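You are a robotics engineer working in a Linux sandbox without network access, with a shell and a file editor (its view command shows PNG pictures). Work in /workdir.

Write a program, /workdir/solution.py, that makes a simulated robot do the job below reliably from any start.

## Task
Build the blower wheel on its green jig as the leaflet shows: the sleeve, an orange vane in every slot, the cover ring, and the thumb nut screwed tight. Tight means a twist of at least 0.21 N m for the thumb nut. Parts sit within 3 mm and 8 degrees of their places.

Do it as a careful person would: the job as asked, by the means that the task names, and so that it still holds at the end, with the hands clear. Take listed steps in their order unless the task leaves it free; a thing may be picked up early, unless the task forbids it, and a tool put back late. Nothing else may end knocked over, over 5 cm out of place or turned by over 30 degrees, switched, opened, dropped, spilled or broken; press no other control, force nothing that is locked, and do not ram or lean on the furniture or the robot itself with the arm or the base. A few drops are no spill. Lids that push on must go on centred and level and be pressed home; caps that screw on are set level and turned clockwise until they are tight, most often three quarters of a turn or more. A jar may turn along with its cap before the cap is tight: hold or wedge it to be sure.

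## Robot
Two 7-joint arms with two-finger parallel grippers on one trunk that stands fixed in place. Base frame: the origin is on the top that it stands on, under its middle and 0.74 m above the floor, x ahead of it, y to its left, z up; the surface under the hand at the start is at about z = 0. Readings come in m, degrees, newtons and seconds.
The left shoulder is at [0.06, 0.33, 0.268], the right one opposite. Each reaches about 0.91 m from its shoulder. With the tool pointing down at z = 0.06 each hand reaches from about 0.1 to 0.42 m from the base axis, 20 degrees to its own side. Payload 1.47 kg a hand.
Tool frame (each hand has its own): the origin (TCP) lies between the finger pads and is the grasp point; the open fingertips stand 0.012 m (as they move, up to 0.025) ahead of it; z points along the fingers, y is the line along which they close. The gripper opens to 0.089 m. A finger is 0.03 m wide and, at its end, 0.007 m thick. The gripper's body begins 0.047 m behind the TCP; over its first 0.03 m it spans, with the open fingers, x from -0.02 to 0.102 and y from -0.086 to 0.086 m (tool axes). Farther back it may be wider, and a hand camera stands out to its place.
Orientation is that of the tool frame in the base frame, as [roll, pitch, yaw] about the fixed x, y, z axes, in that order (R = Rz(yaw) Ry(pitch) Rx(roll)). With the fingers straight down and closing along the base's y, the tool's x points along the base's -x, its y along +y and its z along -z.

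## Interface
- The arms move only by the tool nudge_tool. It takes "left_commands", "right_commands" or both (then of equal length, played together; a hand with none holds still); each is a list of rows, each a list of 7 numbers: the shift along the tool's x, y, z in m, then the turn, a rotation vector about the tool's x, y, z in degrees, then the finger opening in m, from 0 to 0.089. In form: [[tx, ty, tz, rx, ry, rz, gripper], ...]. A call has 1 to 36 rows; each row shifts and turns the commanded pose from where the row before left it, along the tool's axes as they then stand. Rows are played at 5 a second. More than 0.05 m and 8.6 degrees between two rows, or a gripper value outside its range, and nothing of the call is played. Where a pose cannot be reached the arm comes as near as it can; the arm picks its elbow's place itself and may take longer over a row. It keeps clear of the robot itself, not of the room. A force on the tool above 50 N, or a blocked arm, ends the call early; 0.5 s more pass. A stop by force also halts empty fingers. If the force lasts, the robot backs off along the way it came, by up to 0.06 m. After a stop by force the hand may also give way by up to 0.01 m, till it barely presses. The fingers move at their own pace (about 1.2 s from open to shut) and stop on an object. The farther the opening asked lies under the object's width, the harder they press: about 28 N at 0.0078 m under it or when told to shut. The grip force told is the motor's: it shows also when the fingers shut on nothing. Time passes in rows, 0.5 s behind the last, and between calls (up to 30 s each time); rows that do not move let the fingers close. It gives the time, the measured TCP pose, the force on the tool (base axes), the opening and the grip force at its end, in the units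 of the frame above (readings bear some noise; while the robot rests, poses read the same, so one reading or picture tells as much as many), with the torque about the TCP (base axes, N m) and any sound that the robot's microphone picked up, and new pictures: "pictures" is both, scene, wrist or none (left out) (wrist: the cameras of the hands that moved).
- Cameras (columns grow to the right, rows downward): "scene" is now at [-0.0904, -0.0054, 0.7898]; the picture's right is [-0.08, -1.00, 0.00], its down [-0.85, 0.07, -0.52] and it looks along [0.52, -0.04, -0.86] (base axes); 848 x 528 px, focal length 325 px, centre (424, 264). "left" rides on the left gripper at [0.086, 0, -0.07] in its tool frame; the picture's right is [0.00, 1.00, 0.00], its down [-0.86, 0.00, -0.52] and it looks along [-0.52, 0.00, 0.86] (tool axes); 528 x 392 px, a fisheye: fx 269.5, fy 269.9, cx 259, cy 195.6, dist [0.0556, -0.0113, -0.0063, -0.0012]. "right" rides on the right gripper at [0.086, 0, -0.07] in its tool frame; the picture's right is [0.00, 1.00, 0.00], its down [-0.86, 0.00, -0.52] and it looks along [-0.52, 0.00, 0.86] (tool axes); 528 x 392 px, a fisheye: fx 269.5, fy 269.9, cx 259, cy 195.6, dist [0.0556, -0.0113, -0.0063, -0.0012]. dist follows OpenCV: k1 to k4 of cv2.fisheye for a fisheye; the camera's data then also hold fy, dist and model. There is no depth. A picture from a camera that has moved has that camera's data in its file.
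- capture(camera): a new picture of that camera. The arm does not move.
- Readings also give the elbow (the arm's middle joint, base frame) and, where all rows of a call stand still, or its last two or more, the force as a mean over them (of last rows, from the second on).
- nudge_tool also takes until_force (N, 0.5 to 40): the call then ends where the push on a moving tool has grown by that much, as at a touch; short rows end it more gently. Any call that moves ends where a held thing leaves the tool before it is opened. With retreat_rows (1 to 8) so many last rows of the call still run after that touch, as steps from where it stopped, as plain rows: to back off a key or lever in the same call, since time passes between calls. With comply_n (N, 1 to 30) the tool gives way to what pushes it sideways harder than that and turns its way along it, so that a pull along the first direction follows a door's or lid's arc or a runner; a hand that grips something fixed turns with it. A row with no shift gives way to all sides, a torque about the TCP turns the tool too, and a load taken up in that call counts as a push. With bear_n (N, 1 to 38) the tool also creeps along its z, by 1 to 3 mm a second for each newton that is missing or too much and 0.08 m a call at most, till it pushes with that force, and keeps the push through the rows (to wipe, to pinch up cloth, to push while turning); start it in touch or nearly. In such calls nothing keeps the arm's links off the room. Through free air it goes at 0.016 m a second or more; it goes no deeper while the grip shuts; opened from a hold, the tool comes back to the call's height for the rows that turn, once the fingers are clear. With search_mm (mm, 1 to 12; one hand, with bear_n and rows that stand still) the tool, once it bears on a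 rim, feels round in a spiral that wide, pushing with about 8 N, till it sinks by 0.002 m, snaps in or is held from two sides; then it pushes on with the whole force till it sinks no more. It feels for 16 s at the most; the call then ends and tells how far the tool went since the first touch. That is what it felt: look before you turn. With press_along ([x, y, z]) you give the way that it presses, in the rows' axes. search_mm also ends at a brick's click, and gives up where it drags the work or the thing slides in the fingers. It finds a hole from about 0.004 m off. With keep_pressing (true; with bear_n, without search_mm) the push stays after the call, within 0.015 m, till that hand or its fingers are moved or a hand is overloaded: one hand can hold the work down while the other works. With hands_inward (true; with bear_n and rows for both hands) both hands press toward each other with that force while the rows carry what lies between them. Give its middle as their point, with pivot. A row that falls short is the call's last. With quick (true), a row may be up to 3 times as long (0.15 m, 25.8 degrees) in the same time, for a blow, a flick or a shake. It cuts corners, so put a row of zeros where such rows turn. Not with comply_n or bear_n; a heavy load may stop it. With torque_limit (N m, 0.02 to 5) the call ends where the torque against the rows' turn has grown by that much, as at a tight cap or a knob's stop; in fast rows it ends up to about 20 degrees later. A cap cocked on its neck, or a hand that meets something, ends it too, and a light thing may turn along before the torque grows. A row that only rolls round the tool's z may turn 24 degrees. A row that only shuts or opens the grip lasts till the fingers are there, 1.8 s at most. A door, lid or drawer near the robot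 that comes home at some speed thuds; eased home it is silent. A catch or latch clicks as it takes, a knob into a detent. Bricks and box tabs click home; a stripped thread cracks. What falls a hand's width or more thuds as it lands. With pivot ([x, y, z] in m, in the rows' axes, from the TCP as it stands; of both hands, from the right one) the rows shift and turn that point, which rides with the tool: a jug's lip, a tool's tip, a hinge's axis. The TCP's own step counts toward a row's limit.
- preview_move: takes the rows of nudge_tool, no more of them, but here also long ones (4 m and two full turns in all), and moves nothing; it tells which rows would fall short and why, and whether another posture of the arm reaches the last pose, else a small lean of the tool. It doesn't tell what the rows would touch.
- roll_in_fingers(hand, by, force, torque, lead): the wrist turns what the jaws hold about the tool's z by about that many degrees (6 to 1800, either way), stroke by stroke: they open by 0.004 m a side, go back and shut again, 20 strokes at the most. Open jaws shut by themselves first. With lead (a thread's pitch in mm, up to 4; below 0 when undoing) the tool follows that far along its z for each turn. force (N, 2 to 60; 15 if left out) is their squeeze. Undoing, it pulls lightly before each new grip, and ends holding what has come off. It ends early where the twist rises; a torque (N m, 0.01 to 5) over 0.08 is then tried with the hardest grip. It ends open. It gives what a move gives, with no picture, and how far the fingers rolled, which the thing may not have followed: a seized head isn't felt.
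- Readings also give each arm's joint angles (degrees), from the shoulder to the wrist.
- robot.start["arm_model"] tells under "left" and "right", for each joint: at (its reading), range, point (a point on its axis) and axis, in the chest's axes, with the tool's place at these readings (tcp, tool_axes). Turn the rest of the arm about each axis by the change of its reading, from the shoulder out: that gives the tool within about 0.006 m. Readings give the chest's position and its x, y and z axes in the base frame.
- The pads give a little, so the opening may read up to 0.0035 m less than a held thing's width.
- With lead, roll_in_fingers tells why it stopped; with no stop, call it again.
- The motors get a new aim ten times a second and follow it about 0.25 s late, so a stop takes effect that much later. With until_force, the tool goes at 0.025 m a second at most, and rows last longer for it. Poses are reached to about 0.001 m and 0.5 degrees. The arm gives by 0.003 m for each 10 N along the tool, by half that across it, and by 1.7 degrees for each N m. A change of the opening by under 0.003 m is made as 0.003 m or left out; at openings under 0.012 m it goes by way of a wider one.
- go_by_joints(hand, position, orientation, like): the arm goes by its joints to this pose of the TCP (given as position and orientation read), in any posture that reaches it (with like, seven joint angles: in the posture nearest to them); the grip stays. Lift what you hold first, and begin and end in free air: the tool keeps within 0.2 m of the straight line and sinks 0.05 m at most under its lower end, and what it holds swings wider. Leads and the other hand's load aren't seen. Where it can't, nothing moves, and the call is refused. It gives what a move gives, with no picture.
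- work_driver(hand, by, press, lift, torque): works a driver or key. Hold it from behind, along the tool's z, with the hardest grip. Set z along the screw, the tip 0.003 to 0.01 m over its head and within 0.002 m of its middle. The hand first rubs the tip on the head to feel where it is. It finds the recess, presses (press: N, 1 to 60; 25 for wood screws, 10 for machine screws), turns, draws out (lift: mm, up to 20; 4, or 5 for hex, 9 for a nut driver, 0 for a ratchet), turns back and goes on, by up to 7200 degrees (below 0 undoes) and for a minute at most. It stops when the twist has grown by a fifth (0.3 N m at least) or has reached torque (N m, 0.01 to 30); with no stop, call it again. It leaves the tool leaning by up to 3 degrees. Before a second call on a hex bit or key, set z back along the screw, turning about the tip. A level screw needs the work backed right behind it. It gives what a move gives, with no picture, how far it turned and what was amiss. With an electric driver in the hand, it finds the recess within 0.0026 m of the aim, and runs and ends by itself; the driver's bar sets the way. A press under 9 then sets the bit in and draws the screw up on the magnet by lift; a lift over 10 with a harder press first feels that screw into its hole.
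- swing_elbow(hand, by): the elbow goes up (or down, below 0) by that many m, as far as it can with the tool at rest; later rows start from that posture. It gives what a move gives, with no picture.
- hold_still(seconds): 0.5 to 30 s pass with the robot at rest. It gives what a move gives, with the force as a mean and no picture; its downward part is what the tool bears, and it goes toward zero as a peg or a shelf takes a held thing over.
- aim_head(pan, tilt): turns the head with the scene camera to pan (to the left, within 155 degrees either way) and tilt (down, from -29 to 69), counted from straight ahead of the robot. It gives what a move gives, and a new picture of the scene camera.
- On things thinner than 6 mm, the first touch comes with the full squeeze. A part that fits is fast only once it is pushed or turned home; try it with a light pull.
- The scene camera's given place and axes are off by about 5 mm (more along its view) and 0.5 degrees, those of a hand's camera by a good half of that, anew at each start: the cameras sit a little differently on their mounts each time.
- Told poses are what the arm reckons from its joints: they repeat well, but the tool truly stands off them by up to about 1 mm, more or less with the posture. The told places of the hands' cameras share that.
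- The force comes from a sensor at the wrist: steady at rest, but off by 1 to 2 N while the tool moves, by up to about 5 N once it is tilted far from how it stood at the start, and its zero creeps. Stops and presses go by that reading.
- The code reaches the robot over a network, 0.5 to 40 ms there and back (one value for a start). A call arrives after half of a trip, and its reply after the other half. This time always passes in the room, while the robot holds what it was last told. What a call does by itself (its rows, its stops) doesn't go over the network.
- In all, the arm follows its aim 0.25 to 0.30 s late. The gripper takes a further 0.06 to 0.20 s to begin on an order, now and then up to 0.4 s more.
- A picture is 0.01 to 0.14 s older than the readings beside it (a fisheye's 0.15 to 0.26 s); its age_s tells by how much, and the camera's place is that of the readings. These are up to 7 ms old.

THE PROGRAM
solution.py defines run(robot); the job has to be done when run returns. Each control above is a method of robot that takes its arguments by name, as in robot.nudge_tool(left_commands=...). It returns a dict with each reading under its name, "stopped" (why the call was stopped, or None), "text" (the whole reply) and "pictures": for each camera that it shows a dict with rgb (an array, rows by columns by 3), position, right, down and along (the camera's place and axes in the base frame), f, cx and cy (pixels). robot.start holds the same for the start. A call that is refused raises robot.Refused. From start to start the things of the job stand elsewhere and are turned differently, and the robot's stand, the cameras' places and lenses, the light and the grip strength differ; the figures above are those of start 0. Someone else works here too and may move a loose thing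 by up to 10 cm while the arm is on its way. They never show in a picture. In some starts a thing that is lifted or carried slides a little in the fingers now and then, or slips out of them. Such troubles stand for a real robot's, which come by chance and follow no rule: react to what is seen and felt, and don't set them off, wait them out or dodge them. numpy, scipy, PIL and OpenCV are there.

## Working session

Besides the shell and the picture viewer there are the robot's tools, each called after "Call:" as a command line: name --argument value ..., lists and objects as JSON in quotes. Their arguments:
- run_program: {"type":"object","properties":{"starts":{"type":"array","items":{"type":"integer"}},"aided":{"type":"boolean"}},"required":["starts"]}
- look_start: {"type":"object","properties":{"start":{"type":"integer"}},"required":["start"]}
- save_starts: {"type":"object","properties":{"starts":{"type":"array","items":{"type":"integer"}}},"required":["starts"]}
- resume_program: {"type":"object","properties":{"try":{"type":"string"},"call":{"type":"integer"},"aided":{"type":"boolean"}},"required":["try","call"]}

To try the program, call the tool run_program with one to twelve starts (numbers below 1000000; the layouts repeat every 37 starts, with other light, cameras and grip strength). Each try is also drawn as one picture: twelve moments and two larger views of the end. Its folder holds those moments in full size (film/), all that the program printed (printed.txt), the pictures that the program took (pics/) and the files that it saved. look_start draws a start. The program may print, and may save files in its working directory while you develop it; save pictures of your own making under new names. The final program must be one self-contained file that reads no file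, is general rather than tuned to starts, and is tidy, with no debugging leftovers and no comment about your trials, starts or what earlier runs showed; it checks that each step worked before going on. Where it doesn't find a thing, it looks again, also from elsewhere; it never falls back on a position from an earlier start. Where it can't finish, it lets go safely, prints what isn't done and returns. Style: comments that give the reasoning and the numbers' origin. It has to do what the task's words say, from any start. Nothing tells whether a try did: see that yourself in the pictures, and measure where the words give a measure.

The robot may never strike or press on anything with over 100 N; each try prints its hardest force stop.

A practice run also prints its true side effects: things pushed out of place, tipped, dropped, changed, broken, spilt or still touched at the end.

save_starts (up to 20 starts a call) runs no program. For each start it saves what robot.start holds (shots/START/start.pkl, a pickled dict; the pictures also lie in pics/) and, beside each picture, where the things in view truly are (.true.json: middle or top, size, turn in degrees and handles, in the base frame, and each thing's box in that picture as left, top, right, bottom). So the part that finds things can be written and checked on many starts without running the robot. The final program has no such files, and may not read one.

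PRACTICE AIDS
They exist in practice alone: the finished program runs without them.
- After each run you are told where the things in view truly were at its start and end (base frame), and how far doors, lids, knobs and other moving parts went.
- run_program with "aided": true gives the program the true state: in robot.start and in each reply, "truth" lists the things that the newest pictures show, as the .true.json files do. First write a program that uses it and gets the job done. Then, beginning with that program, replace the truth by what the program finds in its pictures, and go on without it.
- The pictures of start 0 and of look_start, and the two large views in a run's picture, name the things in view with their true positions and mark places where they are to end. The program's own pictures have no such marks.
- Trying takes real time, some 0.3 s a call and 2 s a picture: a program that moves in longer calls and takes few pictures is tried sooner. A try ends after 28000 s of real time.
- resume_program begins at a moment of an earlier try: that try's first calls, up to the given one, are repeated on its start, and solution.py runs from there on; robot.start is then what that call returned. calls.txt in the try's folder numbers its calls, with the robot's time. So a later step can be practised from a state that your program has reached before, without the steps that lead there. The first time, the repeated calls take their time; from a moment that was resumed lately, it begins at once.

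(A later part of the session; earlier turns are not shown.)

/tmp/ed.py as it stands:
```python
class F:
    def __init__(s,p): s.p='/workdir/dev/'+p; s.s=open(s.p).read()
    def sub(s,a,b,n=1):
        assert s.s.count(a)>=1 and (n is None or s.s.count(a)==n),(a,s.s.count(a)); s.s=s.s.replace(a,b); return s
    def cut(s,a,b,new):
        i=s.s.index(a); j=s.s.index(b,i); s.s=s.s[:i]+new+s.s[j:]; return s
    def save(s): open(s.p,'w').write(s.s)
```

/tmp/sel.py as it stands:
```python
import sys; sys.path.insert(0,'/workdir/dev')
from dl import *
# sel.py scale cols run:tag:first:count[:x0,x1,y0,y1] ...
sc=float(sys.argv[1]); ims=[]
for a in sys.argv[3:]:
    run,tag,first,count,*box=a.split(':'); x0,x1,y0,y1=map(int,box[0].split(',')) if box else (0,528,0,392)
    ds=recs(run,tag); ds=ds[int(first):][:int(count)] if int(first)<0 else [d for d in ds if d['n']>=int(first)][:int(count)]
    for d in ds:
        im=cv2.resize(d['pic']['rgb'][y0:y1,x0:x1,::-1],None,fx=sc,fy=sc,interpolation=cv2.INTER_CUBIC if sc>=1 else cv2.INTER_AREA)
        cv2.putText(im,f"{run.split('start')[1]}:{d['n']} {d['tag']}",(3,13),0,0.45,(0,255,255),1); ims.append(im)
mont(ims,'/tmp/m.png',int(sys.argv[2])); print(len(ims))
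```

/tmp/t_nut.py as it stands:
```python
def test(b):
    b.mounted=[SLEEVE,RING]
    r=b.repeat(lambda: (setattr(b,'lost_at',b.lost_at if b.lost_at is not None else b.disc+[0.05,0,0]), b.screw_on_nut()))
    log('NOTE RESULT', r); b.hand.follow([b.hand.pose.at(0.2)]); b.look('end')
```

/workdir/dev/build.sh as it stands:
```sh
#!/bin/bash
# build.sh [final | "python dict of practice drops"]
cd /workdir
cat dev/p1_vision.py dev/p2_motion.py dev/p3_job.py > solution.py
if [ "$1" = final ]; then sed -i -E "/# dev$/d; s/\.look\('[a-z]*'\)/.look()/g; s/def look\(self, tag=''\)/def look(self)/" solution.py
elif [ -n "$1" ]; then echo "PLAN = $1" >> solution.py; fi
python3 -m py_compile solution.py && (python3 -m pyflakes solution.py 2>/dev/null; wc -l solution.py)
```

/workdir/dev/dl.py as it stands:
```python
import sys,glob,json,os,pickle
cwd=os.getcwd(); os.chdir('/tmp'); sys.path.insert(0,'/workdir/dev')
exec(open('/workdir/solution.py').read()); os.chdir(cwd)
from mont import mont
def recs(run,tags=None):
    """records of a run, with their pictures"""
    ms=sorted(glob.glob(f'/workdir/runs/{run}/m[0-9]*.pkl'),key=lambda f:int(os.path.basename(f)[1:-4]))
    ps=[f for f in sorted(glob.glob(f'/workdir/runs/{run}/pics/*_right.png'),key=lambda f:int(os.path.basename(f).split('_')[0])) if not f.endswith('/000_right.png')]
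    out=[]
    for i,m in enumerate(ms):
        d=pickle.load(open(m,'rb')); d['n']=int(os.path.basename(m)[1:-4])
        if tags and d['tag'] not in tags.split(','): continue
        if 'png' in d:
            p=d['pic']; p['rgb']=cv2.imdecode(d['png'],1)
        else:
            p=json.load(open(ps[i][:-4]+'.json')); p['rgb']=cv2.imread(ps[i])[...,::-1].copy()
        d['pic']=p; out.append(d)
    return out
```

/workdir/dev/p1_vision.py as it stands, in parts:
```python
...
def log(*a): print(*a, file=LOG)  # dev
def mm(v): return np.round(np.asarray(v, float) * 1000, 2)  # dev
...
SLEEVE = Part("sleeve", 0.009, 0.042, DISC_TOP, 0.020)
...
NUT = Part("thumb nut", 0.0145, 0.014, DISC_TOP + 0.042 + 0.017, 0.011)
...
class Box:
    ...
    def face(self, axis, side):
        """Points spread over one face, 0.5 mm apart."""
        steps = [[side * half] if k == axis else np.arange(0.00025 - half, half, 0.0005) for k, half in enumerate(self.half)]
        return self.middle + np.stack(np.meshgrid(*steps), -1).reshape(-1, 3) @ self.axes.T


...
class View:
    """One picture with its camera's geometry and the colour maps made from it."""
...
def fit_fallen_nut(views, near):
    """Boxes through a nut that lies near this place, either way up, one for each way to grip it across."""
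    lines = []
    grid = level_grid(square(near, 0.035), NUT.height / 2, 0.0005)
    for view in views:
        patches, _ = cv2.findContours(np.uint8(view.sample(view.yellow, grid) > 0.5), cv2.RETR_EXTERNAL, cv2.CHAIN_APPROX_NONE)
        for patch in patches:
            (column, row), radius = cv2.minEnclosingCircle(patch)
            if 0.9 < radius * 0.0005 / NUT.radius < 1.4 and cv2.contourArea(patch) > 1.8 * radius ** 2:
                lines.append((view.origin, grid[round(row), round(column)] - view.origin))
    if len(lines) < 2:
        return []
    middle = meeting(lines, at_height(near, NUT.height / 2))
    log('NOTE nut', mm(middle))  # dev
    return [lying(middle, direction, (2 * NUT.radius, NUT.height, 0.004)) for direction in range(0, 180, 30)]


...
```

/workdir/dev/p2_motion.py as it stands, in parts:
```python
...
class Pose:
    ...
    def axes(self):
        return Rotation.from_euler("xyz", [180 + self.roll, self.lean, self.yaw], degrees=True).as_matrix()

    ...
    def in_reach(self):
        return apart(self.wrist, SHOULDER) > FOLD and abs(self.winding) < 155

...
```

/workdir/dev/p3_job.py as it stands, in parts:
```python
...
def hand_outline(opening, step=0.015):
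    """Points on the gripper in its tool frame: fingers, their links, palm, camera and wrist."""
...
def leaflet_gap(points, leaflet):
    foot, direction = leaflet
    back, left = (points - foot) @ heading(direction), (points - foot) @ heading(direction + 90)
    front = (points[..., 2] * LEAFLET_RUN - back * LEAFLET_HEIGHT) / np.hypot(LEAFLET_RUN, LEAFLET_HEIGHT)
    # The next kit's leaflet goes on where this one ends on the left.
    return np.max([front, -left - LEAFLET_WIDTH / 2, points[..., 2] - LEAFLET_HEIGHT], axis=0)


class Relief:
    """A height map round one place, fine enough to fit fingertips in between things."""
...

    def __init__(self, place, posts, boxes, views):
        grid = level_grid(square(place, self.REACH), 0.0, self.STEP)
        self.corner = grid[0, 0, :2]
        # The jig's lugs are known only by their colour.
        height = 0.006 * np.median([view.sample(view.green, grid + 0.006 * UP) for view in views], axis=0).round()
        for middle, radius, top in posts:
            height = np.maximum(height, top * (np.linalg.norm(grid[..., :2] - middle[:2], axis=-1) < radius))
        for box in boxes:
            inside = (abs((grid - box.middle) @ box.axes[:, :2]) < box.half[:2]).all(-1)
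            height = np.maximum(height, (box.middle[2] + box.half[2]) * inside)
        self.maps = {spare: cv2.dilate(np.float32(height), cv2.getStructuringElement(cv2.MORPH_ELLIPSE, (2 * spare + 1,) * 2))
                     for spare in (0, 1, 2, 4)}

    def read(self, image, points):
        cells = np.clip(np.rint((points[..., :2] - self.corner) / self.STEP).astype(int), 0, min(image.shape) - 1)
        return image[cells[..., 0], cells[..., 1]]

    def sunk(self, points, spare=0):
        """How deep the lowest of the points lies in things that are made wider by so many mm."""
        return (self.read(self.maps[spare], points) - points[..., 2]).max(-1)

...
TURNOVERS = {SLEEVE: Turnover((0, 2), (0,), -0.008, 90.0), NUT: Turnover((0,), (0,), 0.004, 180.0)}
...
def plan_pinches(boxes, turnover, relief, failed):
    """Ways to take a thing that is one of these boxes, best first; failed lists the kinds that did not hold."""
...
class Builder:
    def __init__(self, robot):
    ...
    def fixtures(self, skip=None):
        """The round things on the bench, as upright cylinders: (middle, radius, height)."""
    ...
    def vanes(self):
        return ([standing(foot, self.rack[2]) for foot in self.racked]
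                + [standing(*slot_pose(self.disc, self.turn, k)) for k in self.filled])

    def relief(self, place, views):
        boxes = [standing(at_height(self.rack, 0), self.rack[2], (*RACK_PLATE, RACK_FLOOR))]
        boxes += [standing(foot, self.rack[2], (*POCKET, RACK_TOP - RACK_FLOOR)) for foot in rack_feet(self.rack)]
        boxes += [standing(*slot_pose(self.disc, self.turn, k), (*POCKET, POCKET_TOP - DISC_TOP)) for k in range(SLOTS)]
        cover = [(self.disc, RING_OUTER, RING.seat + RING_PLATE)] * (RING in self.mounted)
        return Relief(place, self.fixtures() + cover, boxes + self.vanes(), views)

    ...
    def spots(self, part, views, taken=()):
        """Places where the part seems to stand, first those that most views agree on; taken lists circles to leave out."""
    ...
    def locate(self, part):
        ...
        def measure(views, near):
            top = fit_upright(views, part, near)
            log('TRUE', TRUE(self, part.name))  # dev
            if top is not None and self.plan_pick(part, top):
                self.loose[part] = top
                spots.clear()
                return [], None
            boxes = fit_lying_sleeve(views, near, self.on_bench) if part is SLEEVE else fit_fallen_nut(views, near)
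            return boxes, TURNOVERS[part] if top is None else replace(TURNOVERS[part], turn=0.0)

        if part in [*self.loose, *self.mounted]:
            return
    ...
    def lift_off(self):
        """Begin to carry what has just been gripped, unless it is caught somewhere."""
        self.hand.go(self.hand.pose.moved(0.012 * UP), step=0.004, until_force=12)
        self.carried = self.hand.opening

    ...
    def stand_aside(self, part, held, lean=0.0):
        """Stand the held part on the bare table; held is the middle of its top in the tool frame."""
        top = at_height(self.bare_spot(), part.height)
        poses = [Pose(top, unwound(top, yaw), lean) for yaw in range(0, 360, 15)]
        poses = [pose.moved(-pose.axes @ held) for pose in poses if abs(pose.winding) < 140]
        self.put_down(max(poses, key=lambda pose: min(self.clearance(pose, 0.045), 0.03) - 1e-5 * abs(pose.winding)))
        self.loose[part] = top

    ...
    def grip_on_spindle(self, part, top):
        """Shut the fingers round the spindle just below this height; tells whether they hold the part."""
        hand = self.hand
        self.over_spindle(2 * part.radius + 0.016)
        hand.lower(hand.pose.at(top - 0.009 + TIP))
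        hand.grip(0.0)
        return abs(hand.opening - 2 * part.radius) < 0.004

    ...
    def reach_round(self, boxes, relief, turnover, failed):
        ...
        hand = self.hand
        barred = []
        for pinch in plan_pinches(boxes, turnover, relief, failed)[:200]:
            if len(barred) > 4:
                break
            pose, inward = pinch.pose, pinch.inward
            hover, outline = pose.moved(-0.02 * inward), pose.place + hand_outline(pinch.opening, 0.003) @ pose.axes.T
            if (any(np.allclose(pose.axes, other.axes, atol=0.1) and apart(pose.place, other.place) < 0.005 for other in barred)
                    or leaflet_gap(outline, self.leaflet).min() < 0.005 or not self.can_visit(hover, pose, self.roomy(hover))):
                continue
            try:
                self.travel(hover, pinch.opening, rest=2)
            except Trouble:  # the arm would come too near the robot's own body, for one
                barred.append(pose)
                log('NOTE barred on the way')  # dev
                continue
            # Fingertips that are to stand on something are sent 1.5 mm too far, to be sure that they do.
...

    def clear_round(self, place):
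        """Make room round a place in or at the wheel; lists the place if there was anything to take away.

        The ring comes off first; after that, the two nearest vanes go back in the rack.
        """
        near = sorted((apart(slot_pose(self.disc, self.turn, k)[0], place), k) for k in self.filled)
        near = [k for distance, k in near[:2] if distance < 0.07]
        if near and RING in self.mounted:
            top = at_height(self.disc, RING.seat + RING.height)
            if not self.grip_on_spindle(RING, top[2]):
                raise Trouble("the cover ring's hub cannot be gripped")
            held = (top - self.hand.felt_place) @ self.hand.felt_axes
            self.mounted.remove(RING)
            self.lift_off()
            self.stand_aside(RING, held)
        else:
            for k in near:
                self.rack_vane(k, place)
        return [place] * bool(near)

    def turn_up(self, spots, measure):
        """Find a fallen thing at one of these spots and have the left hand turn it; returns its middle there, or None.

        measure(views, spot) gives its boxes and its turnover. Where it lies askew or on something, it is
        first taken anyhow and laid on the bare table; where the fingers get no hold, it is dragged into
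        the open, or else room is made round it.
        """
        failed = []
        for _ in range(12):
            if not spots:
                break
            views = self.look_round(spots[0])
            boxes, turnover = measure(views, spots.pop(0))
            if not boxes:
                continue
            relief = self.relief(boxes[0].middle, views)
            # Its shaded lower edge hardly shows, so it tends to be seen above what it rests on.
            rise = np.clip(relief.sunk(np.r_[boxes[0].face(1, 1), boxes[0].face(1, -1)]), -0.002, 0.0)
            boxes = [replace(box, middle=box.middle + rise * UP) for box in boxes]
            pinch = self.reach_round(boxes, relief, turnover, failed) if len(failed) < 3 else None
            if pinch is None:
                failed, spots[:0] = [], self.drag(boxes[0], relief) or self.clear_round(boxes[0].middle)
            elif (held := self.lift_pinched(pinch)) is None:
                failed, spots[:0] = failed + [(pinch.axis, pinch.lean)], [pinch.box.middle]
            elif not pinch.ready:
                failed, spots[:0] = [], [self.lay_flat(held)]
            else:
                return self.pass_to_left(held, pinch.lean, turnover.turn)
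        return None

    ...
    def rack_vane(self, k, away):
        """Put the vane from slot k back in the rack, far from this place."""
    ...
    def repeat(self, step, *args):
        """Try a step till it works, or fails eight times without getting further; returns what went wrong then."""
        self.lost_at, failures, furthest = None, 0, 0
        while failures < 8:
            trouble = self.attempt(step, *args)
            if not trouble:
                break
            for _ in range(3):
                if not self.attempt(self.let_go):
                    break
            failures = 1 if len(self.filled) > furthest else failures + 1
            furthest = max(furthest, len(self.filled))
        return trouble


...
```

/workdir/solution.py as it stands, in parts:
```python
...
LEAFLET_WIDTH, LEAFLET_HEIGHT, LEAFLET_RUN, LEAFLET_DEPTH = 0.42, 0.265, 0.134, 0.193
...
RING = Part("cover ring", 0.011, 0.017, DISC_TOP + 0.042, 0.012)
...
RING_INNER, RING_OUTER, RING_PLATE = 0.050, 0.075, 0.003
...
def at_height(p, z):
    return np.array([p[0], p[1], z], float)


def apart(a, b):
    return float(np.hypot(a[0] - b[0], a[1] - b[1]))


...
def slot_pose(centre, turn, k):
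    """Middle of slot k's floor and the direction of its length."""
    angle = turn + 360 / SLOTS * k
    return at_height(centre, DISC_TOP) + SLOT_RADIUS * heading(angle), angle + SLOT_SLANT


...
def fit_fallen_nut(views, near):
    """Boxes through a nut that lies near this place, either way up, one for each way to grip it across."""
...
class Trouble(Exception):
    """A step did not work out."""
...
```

Call:
resume_program --try "044_start50" --call 467 --aided true

```text
start 50: the program ran to its end; ended at 1223 s after 74 calls; force stops 0; side effects: none; picture: runs/046_start50/film.png
truly, at the start (base frame, m): orange vane middle [0.184, -0.263, 0.027], turned 0.0 degrees; orange vane middle [0.184, -0.301, 0.027], turned 0.0 degrees; orange vane middle [0.184, -0.339, 0.027], turned 0.0 degrees; orange vane middle [0.184, -0.377, 0.027], turned 0.0 degrees; orange vane middle [0.24, -0.263, 0.027], turned 0.0 degrees; orange vane middle [0.24, -0.301, 0.027], turned 0.0 degrees; orange vane middle [0.24, -0.339, 0.027], turned 0.0 degrees; orange vane middle [0.24, -0.377, 0.027], turned 0.0 degrees; orange vane middle [0.296, -0.263, 0.027], turned 0.0 degrees; orange vane middle [0.296, -0.301, 0.027], turned 0.0 degrees; orange vane middle [0.296, -0.339, 0.027], turned 0.0 degrees; orange vane middle [0.296, -0.377, 0.027], turned 0.0 degrees; spacer sleeve middle [0.336, -0.218, 0.021], turned 1.0 degrees; cover ring middle [0.269, 0.096, 0.009], turned 105.0 degrees; thumb nut middle [0.28, -0.442, 0.007], turned -106.0 degrees; leaflet middle [0.514, -0.134, 0.133], turned -94.0 degrees
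truly, at the end (base frame, m): orange vane middle [0.197, -0.176, 0.046], turned 96.0 degrees; orange vane middle [0.167, -0.127, 0.046], turned 36.0 degrees; orange vane middle [0.174, -0.097, 0.046], turned 6.0 degrees; orange vane middle [0.176, -0.155, 0.046], turned 67.0 degrees; orange vane middle [0.283, -0.123, 0.046], turned 37.0 degrees; orange vane middle [0.255, -0.174, 0.046], turned -23.0 degrees; orange vane middle [0.227, -0.183, 0.046], turned -53.0 degrees; orange vane middle [0.276, -0.153, 0.046], turned 7.0 degrees; orange vane middle [0.195, -0.076, 0.046], turned -23.0 degrees; orange vane middle [0.253, -0.074, 0.046], turned 97.0 degrees; orange vane middle [0.274, -0.095, 0.046], turned 67.0 degrees; orange vane middle [0.224, -0.067, 0.046], turned 127.0 degrees; spacer sleeve middle [0.225, -0.125, 0.046], turned 75.0 degrees; cover ring middle [0.225, -0.125, 0.075], turned 153.0 degrees; thumb nut middle [0.225, -0.125, 0.091], turned 29.0 degrees; wheel disc middle [0.225, -0.125, 0.053], turned -88.0 degrees
```

Call:
resume_program --try "044_start53" --call 463 --aided true

```text
start 53: the program ran to its end; ended at 1153 s after 165 calls; force stops 0; side effects: none; picture: runs/047_start53/film.png
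truly, at the start (base frame, m): orange vane middle [0.234, -0.313, 0.027], turned 0.0 degrees; orange vane middle [0.234, -0.351, 0.027], turned 0.0 degrees; orange vane middle [0.234, -0.389, 0.027], turned 0.0 degrees; orange vane middle [0.234, -0.427, 0.027], turned 0.0 degrees; orange vane middle [0.29, -0.313, 0.027], turned 0.0 degrees; orange vane middle [0.29, -0.351, 0.027], turned 0.0 degrees; orange vane middle [0.29, -0.389, 0.027], turned 0.0 degrees; orange vane middle [0.29, -0.427, 0.027], turned 0.0 degrees; orange vane middle [0.346, -0.313, 0.027], turned 0.0 degrees; orange vane middle [0.346, -0.351, 0.027], turned 0.0 degrees; orange vane middle [0.346, -0.389, 0.027], turned 0.0 degrees; orange vane middle [0.346, -0.427, 0.027], turned 0.0 degrees; spacer sleeve middle [0.419, -0.297, 0.021], turned 50.0 degrees; cover ring middle [0.34, 0.009, 0.009], turned -94.0 degrees; thumb nut middle [0.146, -0.482, 0.007], turned 71.0 degrees; wheel disc middle [0.275, -0.175, 0.053], turned -90.0 degrees
truly, at the end (base frame, m): orange vane middle [0.274, -0.117, 0.046], turned 125.0 degrees; orange vane middle [0.246, -0.124, 0.046], turned -25.0 degrees; orange vane middle [0.275, -0.233, 0.046], turned -55.0 degrees; orange vane middle [0.303, -0.225, 0.046], turned 155.0 degrees; orange vane middle [0.325, -0.204, 0.046], turned 5.0 degrees; orange vane middle [0.333, -0.175, 0.046], turned 35.0 degrees; orange vane middle [0.325, -0.146, 0.046], turned 65.0 degrees; orange vane middle [0.304, -0.125, 0.046], turned 95.0 degrees; orange vane middle [0.224, -0.144, 0.046], turned 5.0 degrees; orange vane middle [0.217, -0.174, 0.046], turned 35.0 degrees; orange vane middle [0.224, -0.203, 0.046], turned 65.0 degrees; orange vane middle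 [0.245, -0.225, 0.046], turned 95.0 degrees; spacer sleeve middle [0.275, -0.175, 0.046], turned 4.0 degrees; cover ring middle [0.274, -0.175, 0.076], turned -90.0 degrees; thumb nut middle [0.243, -0.16, 0.036], turned -80.0 degrees; wheel disc middle [0.275, -0.175, 0.053], turned -90.0 degrees
Trouble: the thumb nut cannot be found or reached.
Trouble: the thumb nut cannot be found or reached.
Trouble: the thumb nut cannot be found or reached.
Trouble: the thumb nut cannot be found or reached.
Trouble: the thumb nut cannot be found or reached.
Trouble: the thumb nut cannot be found or reached.
Trouble: the thumb nut cannot be found or reached.
Trouble: the thumb nut cannot be found or reached.
```

```bash
cd /workdir; for r in 045_start47 046_start50 047_start53; do echo "== $r"; grep -E "^(NOTE|TRUE|TROUBLE|CRASH)" runs/$r/log.txt | head -22 | cut -c1-150; done; python3 /tmp/sel.py 1.6 3 045_start47:round:0:3:130,400,100,330 047_start53:round:0:3:130,400,100,330
```

```text
== 045_start47
NOTE spots [[462.0, -214.0], [466.0, -212.0]]
NOTE upright [(0.57, 0.07), (0.3, 0.05), (0.63, 0.07)]
NOTE upright [(0.58, 0.08), (0.3, 0.03), (0.6, 0.05)]
TRUE [([466.0, -214.0, 16.0], 158.0, 123)]
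NOTE nut [ 467.66 -213.06   14.14]
NOTE no pinch
NOTE no drag
NOTE upright [(0.5, 0.1), (0.25, 0.07), (0.52, 0.12)]
TRUE [([466.0, -214.0, 16.0], 158.0, 123)]
NOTE nut [ 467.68 -213.12   13.57]
NOTE no pinch
NOTE no drag
TROUBLE the thumb nut cannot be found or reached
NOTE spots [[462.0, -212.0], [466.0, -212.0]]
NOTE upright [(0.63, 0.1), (0.3, 0.02), (0.58, 0.15)]
NOTE upright [(0.7, 0.08), (0.3, 0.02), (0.58, 0.1)]
TRUE [([466.0, -214.0, 16.0], 158.0, 123)]
NOTE nut [ 467.72 -213.06   14.34]
NOTE no pinch
NOTE no drag
NOTE upright [(0.58, 0.05), (0.47, 0.12), (0.68, 0.05)]
NOTE upright [(0.6, 0.1), (0.33, 0.03), (0.63, 0.07)]
== 046_start50
NOTE spots [[282.0, -318.0], [283.0, -320.0]]
NOTE upright [(0.6, 0.53), (0.72, 0.55), (0.73, 0.6)]
NOTE upright [(0.48, 0.77), (0.5, 0.83), (0.63, 0.78)]
TRUE [([286.0, -320.0, 13.0], -102.0, 0)]
NOTE nut [ 285.81 -319.95   19.12]
NOTE pinch  ax 0 lean 0 roll 0 op 41.0 short 0.34 beyond 2.77
NOTE upright [(0.72, 0.9), (0.52, 0.95), (0.63, 0.88)]
NOTE upright [(0.8, 0.92), (0.6, 0.95), (0.62, 0.9)]
TRUE [([289.0, 54.0, 7.0], 46.0, 0)]
NOTE spokes 0.9 [([225.0, -125.0, 76.0], 150.0, 0)]
NOTE top 104.8
NOTE rolled None 1100.0 0.32
NOTE top 101.2
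NOTE rolled the twist at the wrist rose to the torque asked for 1077.0 0.32
NOTE top 97.5
NOTE RESULT None
== 047_start53
NOTE spots [[241.0, -158.0]]
NOTE upright [(0.0, 0.0), (0.55, 0.07), (0.53, 0.33)]
NOTE upright [(0.67, 0.12), (0.82, 0.08), (0.42, 0.57)]
TRUE [([243.0, -160.0, 36.0], -80.0, 164)]
TROUBLE the thumb nut cannot be found or reached
NOTE spots [[238.0, -158.0]]
NOTE upright [(0.0, 0.0), (0.67, 0.07), (0.48, 0.1)]
TRUE [([243.0, -160.0, 36.0], -80.0, 164)]
TROUBLE the thumb nut cannot be found or reached
NOTE spots [[238.0, -155.0], [493.0, -407.0]]
NOTE upright [(0.0, 0.0), (0.42, 0.05), (0.47, 0.12)]
TRUE [([243.0, -160.0, 36.0], -80.0, 164)]
NOTE upright [(0.0, 0.0), (0.0, 0.0), (0.0, 0.0)]
TRUE [([243.0, -160.0, 36.0], -80.0, 164)]
TROUBLE the thumb nut cannot be found or reached
NOTE spots [[241.0, -158.0]]
NOTE upright [(0.57, 0.32), (0.48, 0.03), (0.0, 0.0)]
TRUE [([243.0, -160.0, 36.0], -80.0, 164)]
TROUBLE the thumb nut cannot be found or reached
NOTE spots [[238.0, -158.0]]
NOTE upright [(0.0, 0.0), (0.55, 0.1), (0.5, 0.33)]
TRUE [([243.0, -160.0, 36.0], -80.0, 164)]
6
```

View /tmp/m.png

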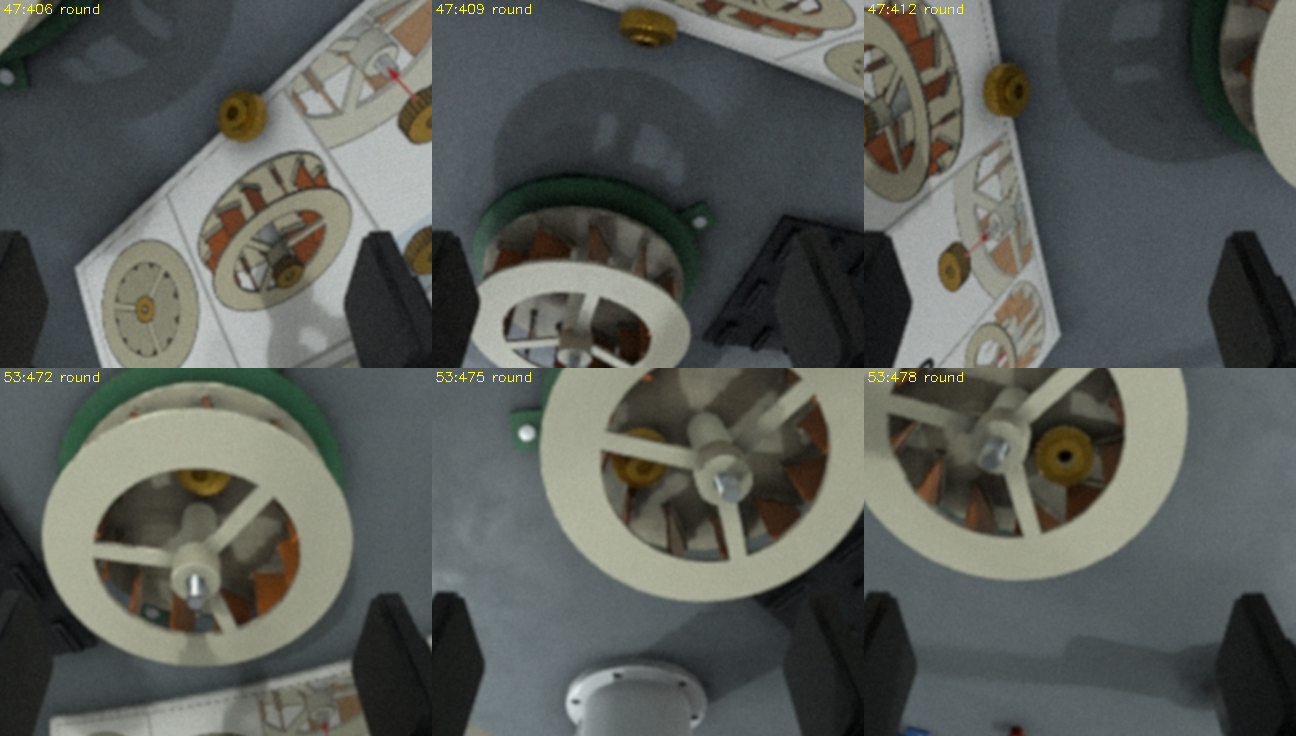

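```bash
cd /workdir && python3 - <<'E'
exec(open('/tmp/ed.py').read())
f=F('p3_job.py')
f.sub("def __init__(self, place, posts, boxes, views):","def __init__(self, place, posts, boxes, leaflet, views):")
f.sub("        for middle, radius, top in posts:\n            height = np.maximum(height, top *",
"        # The leaflet is a slope, taken 2 mm nearer than it was seen.\n"
"        height = np.maximum(height, (0.002 - leaflet_gap(grid, leaflet)) * np.hypot(1, LEAFLET_HEIGHT / LEAFLET_RUN))\n"
"        for middle, radius, top in posts:\n            height = np.maximum(height, top *")
f.sub("Relief(place, self.fixtures() + cover, boxes + self.vanes(), views)","Relief(place, self.fixtures() + cover, boxes + self.vanes(), self.leaflet, views)")
f.sub("leaflet_gap(outline, self.leaflet).min() < 0.005","leaflet_gap(outline, self.leaflet).min() < 0.002")
f.cut("    def clear_round(","    def turn_up(",'''    def take_off_ring(self):
        top = at_height(self.disc, RING.seat + RING.height)
        if not self.grip_on_spindle(RING, top[2]):
            raise Trouble("the cover ring's hub cannot be gripped")
        held = (top - self.hand.felt_place) @ self.hand.felt_axes
        self.mounted.remove(RING)
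        self.lift_off()
        self.stand_aside(RING, held)

    def clear_round(self, place):
        """Make room round a place in or at the wheel; lists the place if there was anything to take away.

        The ring comes off first; after that, the two nearest vanes go back in the rack.
        """
        near = sorted((apart(slot_pose(self.disc, self.turn, k)[0], place), k) for k in self.filled)
        near = [k for distance, k in near[:2] if distance < 0.07]
        if near and RING in self.mounted:
            self.take_off_ring()
        else:
            for k in near:
                self.rack_vane(k, place)
        return [place] * bool(near)

''')
f.sub("else fit_fallen_nut(views, near)\n","""else fit_fallen_nut(views, near)
            if not boxes and RING in self.mounted and apart(near, self.disc) < RING_INNER:
                spots[:0] = self.clear_round(near)  # the ring hides it
""")
f.save()
E
python3 dev/mk.py 044_start47:397,044_start50:467,044_start53:463 /tmp/t_nut.py; sed -i 's/failures < 8:/failures < 3:/' solution.py
```

```text
(no output)
```

Call:
resume_program --try "044_start47" --call 397 --aided true

```text
start 47: the program ran to its end; ended at 1025 s after 89 calls; force stops 0; side effects: none; picture: runs/048_start47/film.png
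truly, at the start (base frame, m): orange vane middle [0.234, -0.363, 0.027], turned 0.0 degrees; orange vane middle [0.234, -0.401, 0.027], turned 0.0 degrees; orange vane middle [0.234, -0.439, 0.027], turned 0.0 degrees; orange vane middle [0.234, -0.477, 0.027], turned 0.0 degrees; orange vane middle [0.29, -0.363, 0.027], turned 0.0 degrees; orange vane middle [0.29, -0.401, 0.027], turned 0.0 degrees; orange vane middle [0.29, -0.439, 0.027], turned 0.0 degrees; orange vane middle [0.29, -0.477, 0.027], turned 0.0 degrees; orange vane middle [0.346, -0.363, 0.027], turned 0.0 degrees; orange vane middle [0.346, -0.401, 0.027], turned 0.0 degrees; orange vane middle [0.346, -0.439, 0.027], turned 0.0 degrees; orange vane middle [0.346, -0.477, 0.027], turned 0.0 degrees; spacer sleeve middle [0.428, -0.393, 0.021], turned 72.0 degrees; cover ring middle [0.349, -0.023, 0.009], turned -64.0 degrees; thumb nut middle [0.41, -0.171, 0.007], turned -112.0 degrees; leaflet middle [0.566, -0.188, 0.133], turned -91.0 degrees
truly, at the end (base frame, m): orange vane middle [0.275, -0.167, 0.046], turned 125.0 degrees; orange vane middle [0.275, -0.283, 0.046], turned -55.0 degrees; orange vane middle [0.304, -0.275, 0.046], turned -25.0 degrees; orange vane middle [0.325, -0.196, 0.046], turned 65.0 degrees; orange vane middle [0.325, -0.254, 0.046], turned 5.0 degrees; orange vane middle [0.333, -0.225, 0.046], turned 35.0 degrees; orange vane middle [0.305, -0.175, 0.046], turned 95.0 degrees; orange vane middle [0.226, -0.196, 0.046], turned 4.0 degrees; orange vane middle [0.246, -0.175, 0.046], turned -25.0 degrees; orange vane middle [0.218, -0.225, 0.046], turned 35.0 degrees; orange vane middle [0.225, -0.254, 0.046], turned 65.0 degrees; orange vane middle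 [0.246, -0.275, 0.046], turned 95.0 degrees; spacer sleeve middle [0.276, -0.225, 0.046], turned -176.0 degrees; cover ring middle [0.276, -0.225, 0.076], turned -90.0 degrees; thumb nut middle [0.466, -0.214, 0.016], turned 158.0 degrees; leaflet middle [0.567, -0.188, 0.133], turned -91.0 degrees
Trouble: the thumb nut cannot be found or reached.
Trouble: the thumb nut cannot be found or reached.
Trouble: the thumb nut cannot be found or reached.
```

Call:
resume_program --try "044_start53" --call 463 --aided true

```text
start 53: the program ran to its end; ended at 1390 s after 159 calls; force stops 0; side effects: none; picture: runs/049_start53/film.png
truly, at the start (base frame, m): orange vane middle [0.234, -0.313, 0.027], turned 0.0 degrees; orange vane middle [0.234, -0.351, 0.027], turned 0.0 degrees; orange vane middle [0.234, -0.389, 0.027], turned 0.0 degrees; orange vane middle [0.234, -0.427, 0.027], turned 0.0 degrees; orange vane middle [0.29, -0.313, 0.027], turned 0.0 degrees; orange vane middle [0.29, -0.351, 0.027], turned 0.0 degrees; orange vane middle [0.29, -0.389, 0.027], turned 0.0 degrees; orange vane middle [0.29, -0.427, 0.027], turned 0.0 degrees; orange vane middle [0.346, -0.313, 0.027], turned 0.0 degrees; orange vane middle [0.346, -0.351, 0.027], turned 0.0 degrees; orange vane middle [0.346, -0.389, 0.027], turned 0.0 degrees; orange vane middle [0.346, -0.427, 0.027], turned 0.0 degrees; spacer sleeve middle [0.419, -0.297, 0.021], turned 50.0 degrees; cover ring middle [0.34, 0.009, 0.009], turned -94.0 degrees; thumb nut middle [0.146, -0.482, 0.007], turned 71.0 degrees; wheel disc middle [0.275, -0.175, 0.053], turned -90.0 degrees
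truly, at the end (base frame, m): orange vane middle [0.273, -0.118, 0.046], turned 126.0 degrees; orange vane middle [0.245, -0.125, 0.046], turned -24.0 degrees; orange vane middle [0.276, -0.233, 0.046], turned -54.0 degrees; orange vane middle [0.305, -0.225, 0.046], turned 156.0 degrees; orange vane middle [0.325, -0.203, 0.046], turned 6.0 degrees; orange vane middle [0.333, -0.174, 0.046], turned 36.0 degrees; orange vane middle [0.325, -0.145, 0.046], turned 66.0 degrees; orange vane middle [0.303, -0.124, 0.046], turned 96.0 degrees; orange vane middle [0.224, -0.146, 0.046], turned 6.0 degrees; orange vane middle [0.217, -0.176, 0.046], turned 36.0 degrees; orange vane middle [0.225, -0.205, 0.046], turned 66.0 degrees; orange vane middle [0.247, -0.226, 0.046], turned 96.0 degrees; spacer sleeve middle [0.275, -0.175, 0.046], turned 6.0 degrees; cover ring middle [0.275, -0.175, 0.075], turned -89.0 degrees; thumb nut middle [0.275, -0.175, 0.091], turned 20.0 degrees; wheel disc middle [0.275, -0.175, 0.053], turned -89.0 degrees
```

```bash
cd /workdir; for r in 048_start47 049_start53; do echo "== $r"; grep -E "^(NOTE|TRUE|TROUBLE|CRASH)" runs/$r/log.txt | grep -v upright | head -32 | cut -c1-150; done
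```

```text
== 048_start47
NOTE spots [[462.0, -210.0], [466.0, -212.0]]
TRUE [([466.0, -214.0, 16.0], 158.0, 123)]
NOTE nut [ 467.12 -212.98   14.39]
NOTE no pinch
NOTE no drag
TRUE [([466.0, -214.0, 16.0], 158.0, 123)]
NOTE nut [ 467.63 -213.09   13.5 ]
NOTE no pinch
NOTE no drag
TROUBLE the thumb nut cannot be found or reached
NOTE spots [[462.0, -211.0], [466.0, -212.0]]
TRUE [([466.0, -214.0, 16.0], 158.0, 123)]
NOTE nut [ 466.91 -213.05   14.72]
NOTE no pinch
NOTE no drag
TRUE [([466.0, -214.0, 16.0], 158.0, 123)]
NOTE nut [ 468.15 -213.28   12.39]
NOTE no pinch
NOTE no drag
TROUBLE the thumb nut cannot be found or reached
NOTE spots [[462.0, -210.0], [466.0, -212.0], [508.0, -395.0]]
TRUE [([466.0, -214.0, 16.0], 158.0, 123)]
NOTE nut [ 467.64 -213.24   13.5 ]
NOTE no pinch
NOTE no drag
TRUE [([466.0, -214.0, 16.0], 158.0, 123)]
NOTE nut [ 467.77 -213.07   14.06]
NOTE no pinch
NOTE no drag
TRUE [([466.0, -214.0, 16.0], 158.0, 123)]
TROUBLE the thumb nut cannot be found or reached
NOTE RESULT the thumb nut cannot be found or reached
== 049_start53
NOTE spots [[238.0, -155.0]]
TRUE [([243.0, -160.0, 36.0], -80.0, 164)]
TRUE [([243.0, -160.0, 36.0], -81.0, 164)]
NOTE nut [ 243.03 -159.92   36.  ]
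NOTE pinch  ax 0 lean 0 roll 0 op 34.0 short 0.4 beyond 0.4
TRUE []
NOTE nut [373.88 -91.83   7.11]
NOTE pinch ready ax 0 lean 0 roll 0 op 41.0 short 0.97 beyond 2.77
NOTE vise 0.014 [ 0.  -0.6  0.4]
NOTE regrip 0.0288 [-0.6  1.7  0.3]
NOTE racked 0 filled 12
NOTE spokes -0.1 [([275.0, -175.0, 76.0], -90.0, 0)]
NOTE top 105.1
NOTE rolled None 1100.0 0.32
NOTE top 101.1
NOTE rolled the twist at the wrist rose to the torque asked for 1054.0 0.32
NOTE top 97.4
NOTE RESULT None
```

```bash
cd /workdir && dev/build.sh >/dev/null; grep -c preview: runs/048_start47/log.txt; grep -m2 preview: runs/048_start47/log.txt | cut -c1-220; cat > /tmp/t47.py <<'E'
import sys; sys.path.insert(0,'/workdir/dev')
from dl import *
class B(Builder):
    def __init__(s,d): s.__dict__.update(d); s.mounted=[SLEEVE,RING]; s.loose={}
g=recs('048_start47','round')[:3]; b=B(g[0]); V=[View(x['pic'],x['mount']) for x in g]
print(b.leaflet)
boxes=fit_fallen_nut(V,np.array([0.462,-0.21,0.014])); r=b.relief(boxes[0].middle,V)
print(mm(boxes[0].middle), mm(leaflet_gap(boxes[0].middle,b.leaflet)), r.sunk(np.r_[boxes[0].face(1, 1), boxes[0].face(1, -1)]))
P=plan_pinches(boxes,TURNOVERS[NUT],r,[]); print(len(P))
for p in P[:8]:
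    o=p.pose.place+hand_outline(p.opening,0.003)@p.pose.axes.T
    print(mm(p.pose.place),round(p.pose.yaw),p.lean,p.opening,mm(leaflet_gap(o,b.leaflet).min()))
E
python3 /tmp/t47.py
```

```text
0
(array([ 0.4682, -0.1834,  0.    ]), -0.6435883673811119)
[ 466.84 -212.98   15.02] 7.67 -0.0013097325980837397
0
```

```bash
cd /workdir && sed -i 's/^P=plan_pinches/boxes=[lying(boxes[0].middle,a,(0.029,0.014,0.004)) for a in range(0,180,15)]\nP=plan_pinches/' /tmp/t47.py && python3 /tmp/t47.py; python3 - <<'E'
import re,glob,numpy as np
# how well does the winding predict the last joint?
d=[]
for f in glob.glob('/workdir/runs/04[124]_*/log.txt'):
    for l in open(f):
        m=re.search(r'p=\[\s*(\S+)\s+(\S+)\s+(\S+?)\s*\] y=(\S+) l=(\S+) .*q7=(\S+)',l)
        if m:
            x,y,z,yaw,lean,q=map(float,m.groups()); w=np.degrees(np.arctan2(y+330,x-60))-yaw
            if abs(w)>120 and y<200 and z<200: d.append((np.hypot(x-60,y+330),abs(w),np.sign(w)*(q-w)))
d=np.array(d)
for lo,hi in((0,200),(200,300),(300,380),(380,600)):
    s=d[(d[:,0]>lo)&(d[:,0]<=hi)]; print(lo,hi,len(s),np.percentile(s[:,2],[1,10,50,90,99]).round(0) if len(s) else '')
E
```

```text
(array([ 0.4682, -0.1834,  0.    ]), -0.6435883673811119)
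[ 466.84 -212.98   15.02] 7.67 -0.0013097325980837397
1
[ 453.32 -209.36   42.52] 165 0 0.034 2.63
0 200 8 [-39. -39.  -2.  35.  35.]
200 300 65 [-80. -41. -25.  -2.  -1.]
300 380 35 [-56. -54. -29.  -2.  -1.]
380 600 67 [-172.  -53.  -37.    9.   15.]
```

```bash
cd /workdir && python3 - <<'E'
exec(open('/tmp/ed.py').read())
F('p2_motion.py').sub("abs(self.winding) < 155","abs(self.winding) < 168").save()
F('p1_vision.py').sub("0.004)) for direction in range(0, 180, 30)]","0.004)) for direction in range(0, 180, 15)]").save()
E
dev/build.sh; time python3 /tmp/t47.py; python3 dev/mk.py 044_start47:397,044_start50:467,044_start53:463 /tmp/t_nut.py; sed -i 's/failures < 8:/failures < 3:/' solution.py
```

```text
1897 solution.py
(array([ 0.4682, -0.1834,  0.    ]), -0.6435883673811119)
[ 466.84 -212.98   15.02] 7.67 -0.0013097325980837397
9
[ 452.84 -212.98   38.02] 180 0 0.041 5.6
[ 455.84 -212.98   44.02] 180 0 0.041 5.63
[ 452.84 -212.98   34.02] 180 0 0.037000000000000005 3.82
[ 455.84 -212.98   40.02] 180 0 0.037000000000000005 3.85
[ 452.84 -212.98   32.02] 180 0 0.034 2.93
[ 455.84 -212.98   38.02] 180 0 0.034 2.96
[ 453.32 -209.36   42.52] 165 0 0.034 2.63
[ 458.84 -212.98   43.52] 180 0 0.034 2.77
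real	0m52.593s
user	0m38.745s
sys	0m13.935s
```

Call:
resume_program --try "044_start47" --call 397 --aided true

```text
start 47: the program ran to its end; ended at 1202 s after 101 calls; force stops 0; side effects: none; picture: runs/050_start47/film.png
truly, at the start (base frame, m): orange vane middle [0.234, -0.363, 0.027], turned 0.0 degrees; orange vane middle [0.234, -0.401, 0.027], turned 0.0 degrees; orange vane middle [0.234, -0.439, 0.027], turned 0.0 degrees; orange vane middle [0.234, -0.477, 0.027], turned 0.0 degrees; orange vane middle [0.29, -0.363, 0.027], turned 0.0 degrees; orange vane middle [0.29, -0.401, 0.027], turned 0.0 degrees; orange vane middle [0.29, -0.439, 0.027], turned 0.0 degrees; orange vane middle [0.29, -0.477, 0.027], turned 0.0 degrees; orange vane middle [0.346, -0.363, 0.027], turned 0.0 degrees; orange vane middle [0.346, -0.401, 0.027], turned 0.0 degrees; orange vane middle [0.346, -0.439, 0.027], turned 0.0 degrees; orange vane middle [0.346, -0.477, 0.027], turned 0.0 degrees; spacer sleeve middle [0.428, -0.393, 0.021], turned 72.0 degrees; cover ring middle [0.349, -0.023, 0.009], turned -64.0 degrees; thumb nut middle [0.41, -0.171, 0.007], turned -112.0 degrees; leaflet middle [0.566, -0.188, 0.133], turned -91.0 degrees
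truly, at the end (base frame, m): orange vane middle [0.274, -0.167, 0.046], turned 126.0 degrees; orange vane middle [0.275, -0.283, 0.046], turned -54.0 degrees; orange vane middle [0.304, -0.275, 0.046], turned -24.0 degrees; orange vane middle [0.325, -0.196, 0.046], turned 66.0 degrees; orange vane middle [0.326, -0.254, 0.046], turned 6.0 degrees; orange vane middle [0.333, -0.224, 0.046], turned 36.0 degrees; orange vane middle [0.303, -0.175, 0.046], turned 96.0 degrees; orange vane middle [0.224, -0.197, 0.046], turned 5.0 degrees; orange vane middle [0.245, -0.175, 0.046], turned -24.0 degrees; orange vane middle [0.217, -0.226, 0.046], turned 36.0 degrees; orange vane middle [0.225, -0.255, 0.046], turned 66.0 degrees; orange vane middle [0.246, -0.276, 0.046], turned 96.0 degrees; spacer sleeve middle [0.275, -0.225, 0.046], turned -175.0 degrees; cover ring middle [0.275, -0.225, 0.075], turned -89.0 degrees; thumb nut middle [0.275, -0.225, 0.091], turned 110.0 degrees; wheel disc middle [0.275, -0.225, 0.053], turned -89.0 degrees
```

```bash
cd /workdir; for r in 050_start47; do echo "== $r"; grep -E "^(NOTE|TRUE|TROUBLE|CRASH)" runs/$r/log.txt | grep -v upright | head -24 | cut -c1-150; done
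```

```text
== 050_start47
NOTE spots [[462.0, -214.0], [466.0, -212.0]]
TRUE [([466.0, -214.0, 16.0], 158.0, 123)]
NOTE nut [ 467.08 -212.93   14.14]
NOTE pinch  ax 0 lean 0 roll 0 op 41.0 short -0.97 beyond 1.27
TRUE [([299.0, -33.0, 7.0], -49.0, 180)]
NOTE nut [298.42 -32.61   7.05]
NOTE pinch ready ax 0 lean 0 roll 0 op 41.0 short 0.27 beyond 2.77
NOTE vise 0.0141 [-0.1  0.5  0. ]
NOTE regrip 0.0288 [ 1.1 -0.2  0. ]
NOTE spokes 0.9 [([276.0, -225.0, 76.0], -90.0, 0)]
NOTE top 104.6
NOTE rolled None 1100.0 0.32
NOTE top 100.8
NOTE rolled the twist at the wrist rose to the torque asked for 1065.0 0.32
NOTE top 97.0
NOTE RESULT None
```

```bash
cd /workdir && dev/build.sh "{'vane':2,'sleeve':1,'cover ring':1,'thumb nut':1}"
```

```text
1898 solution.py
```

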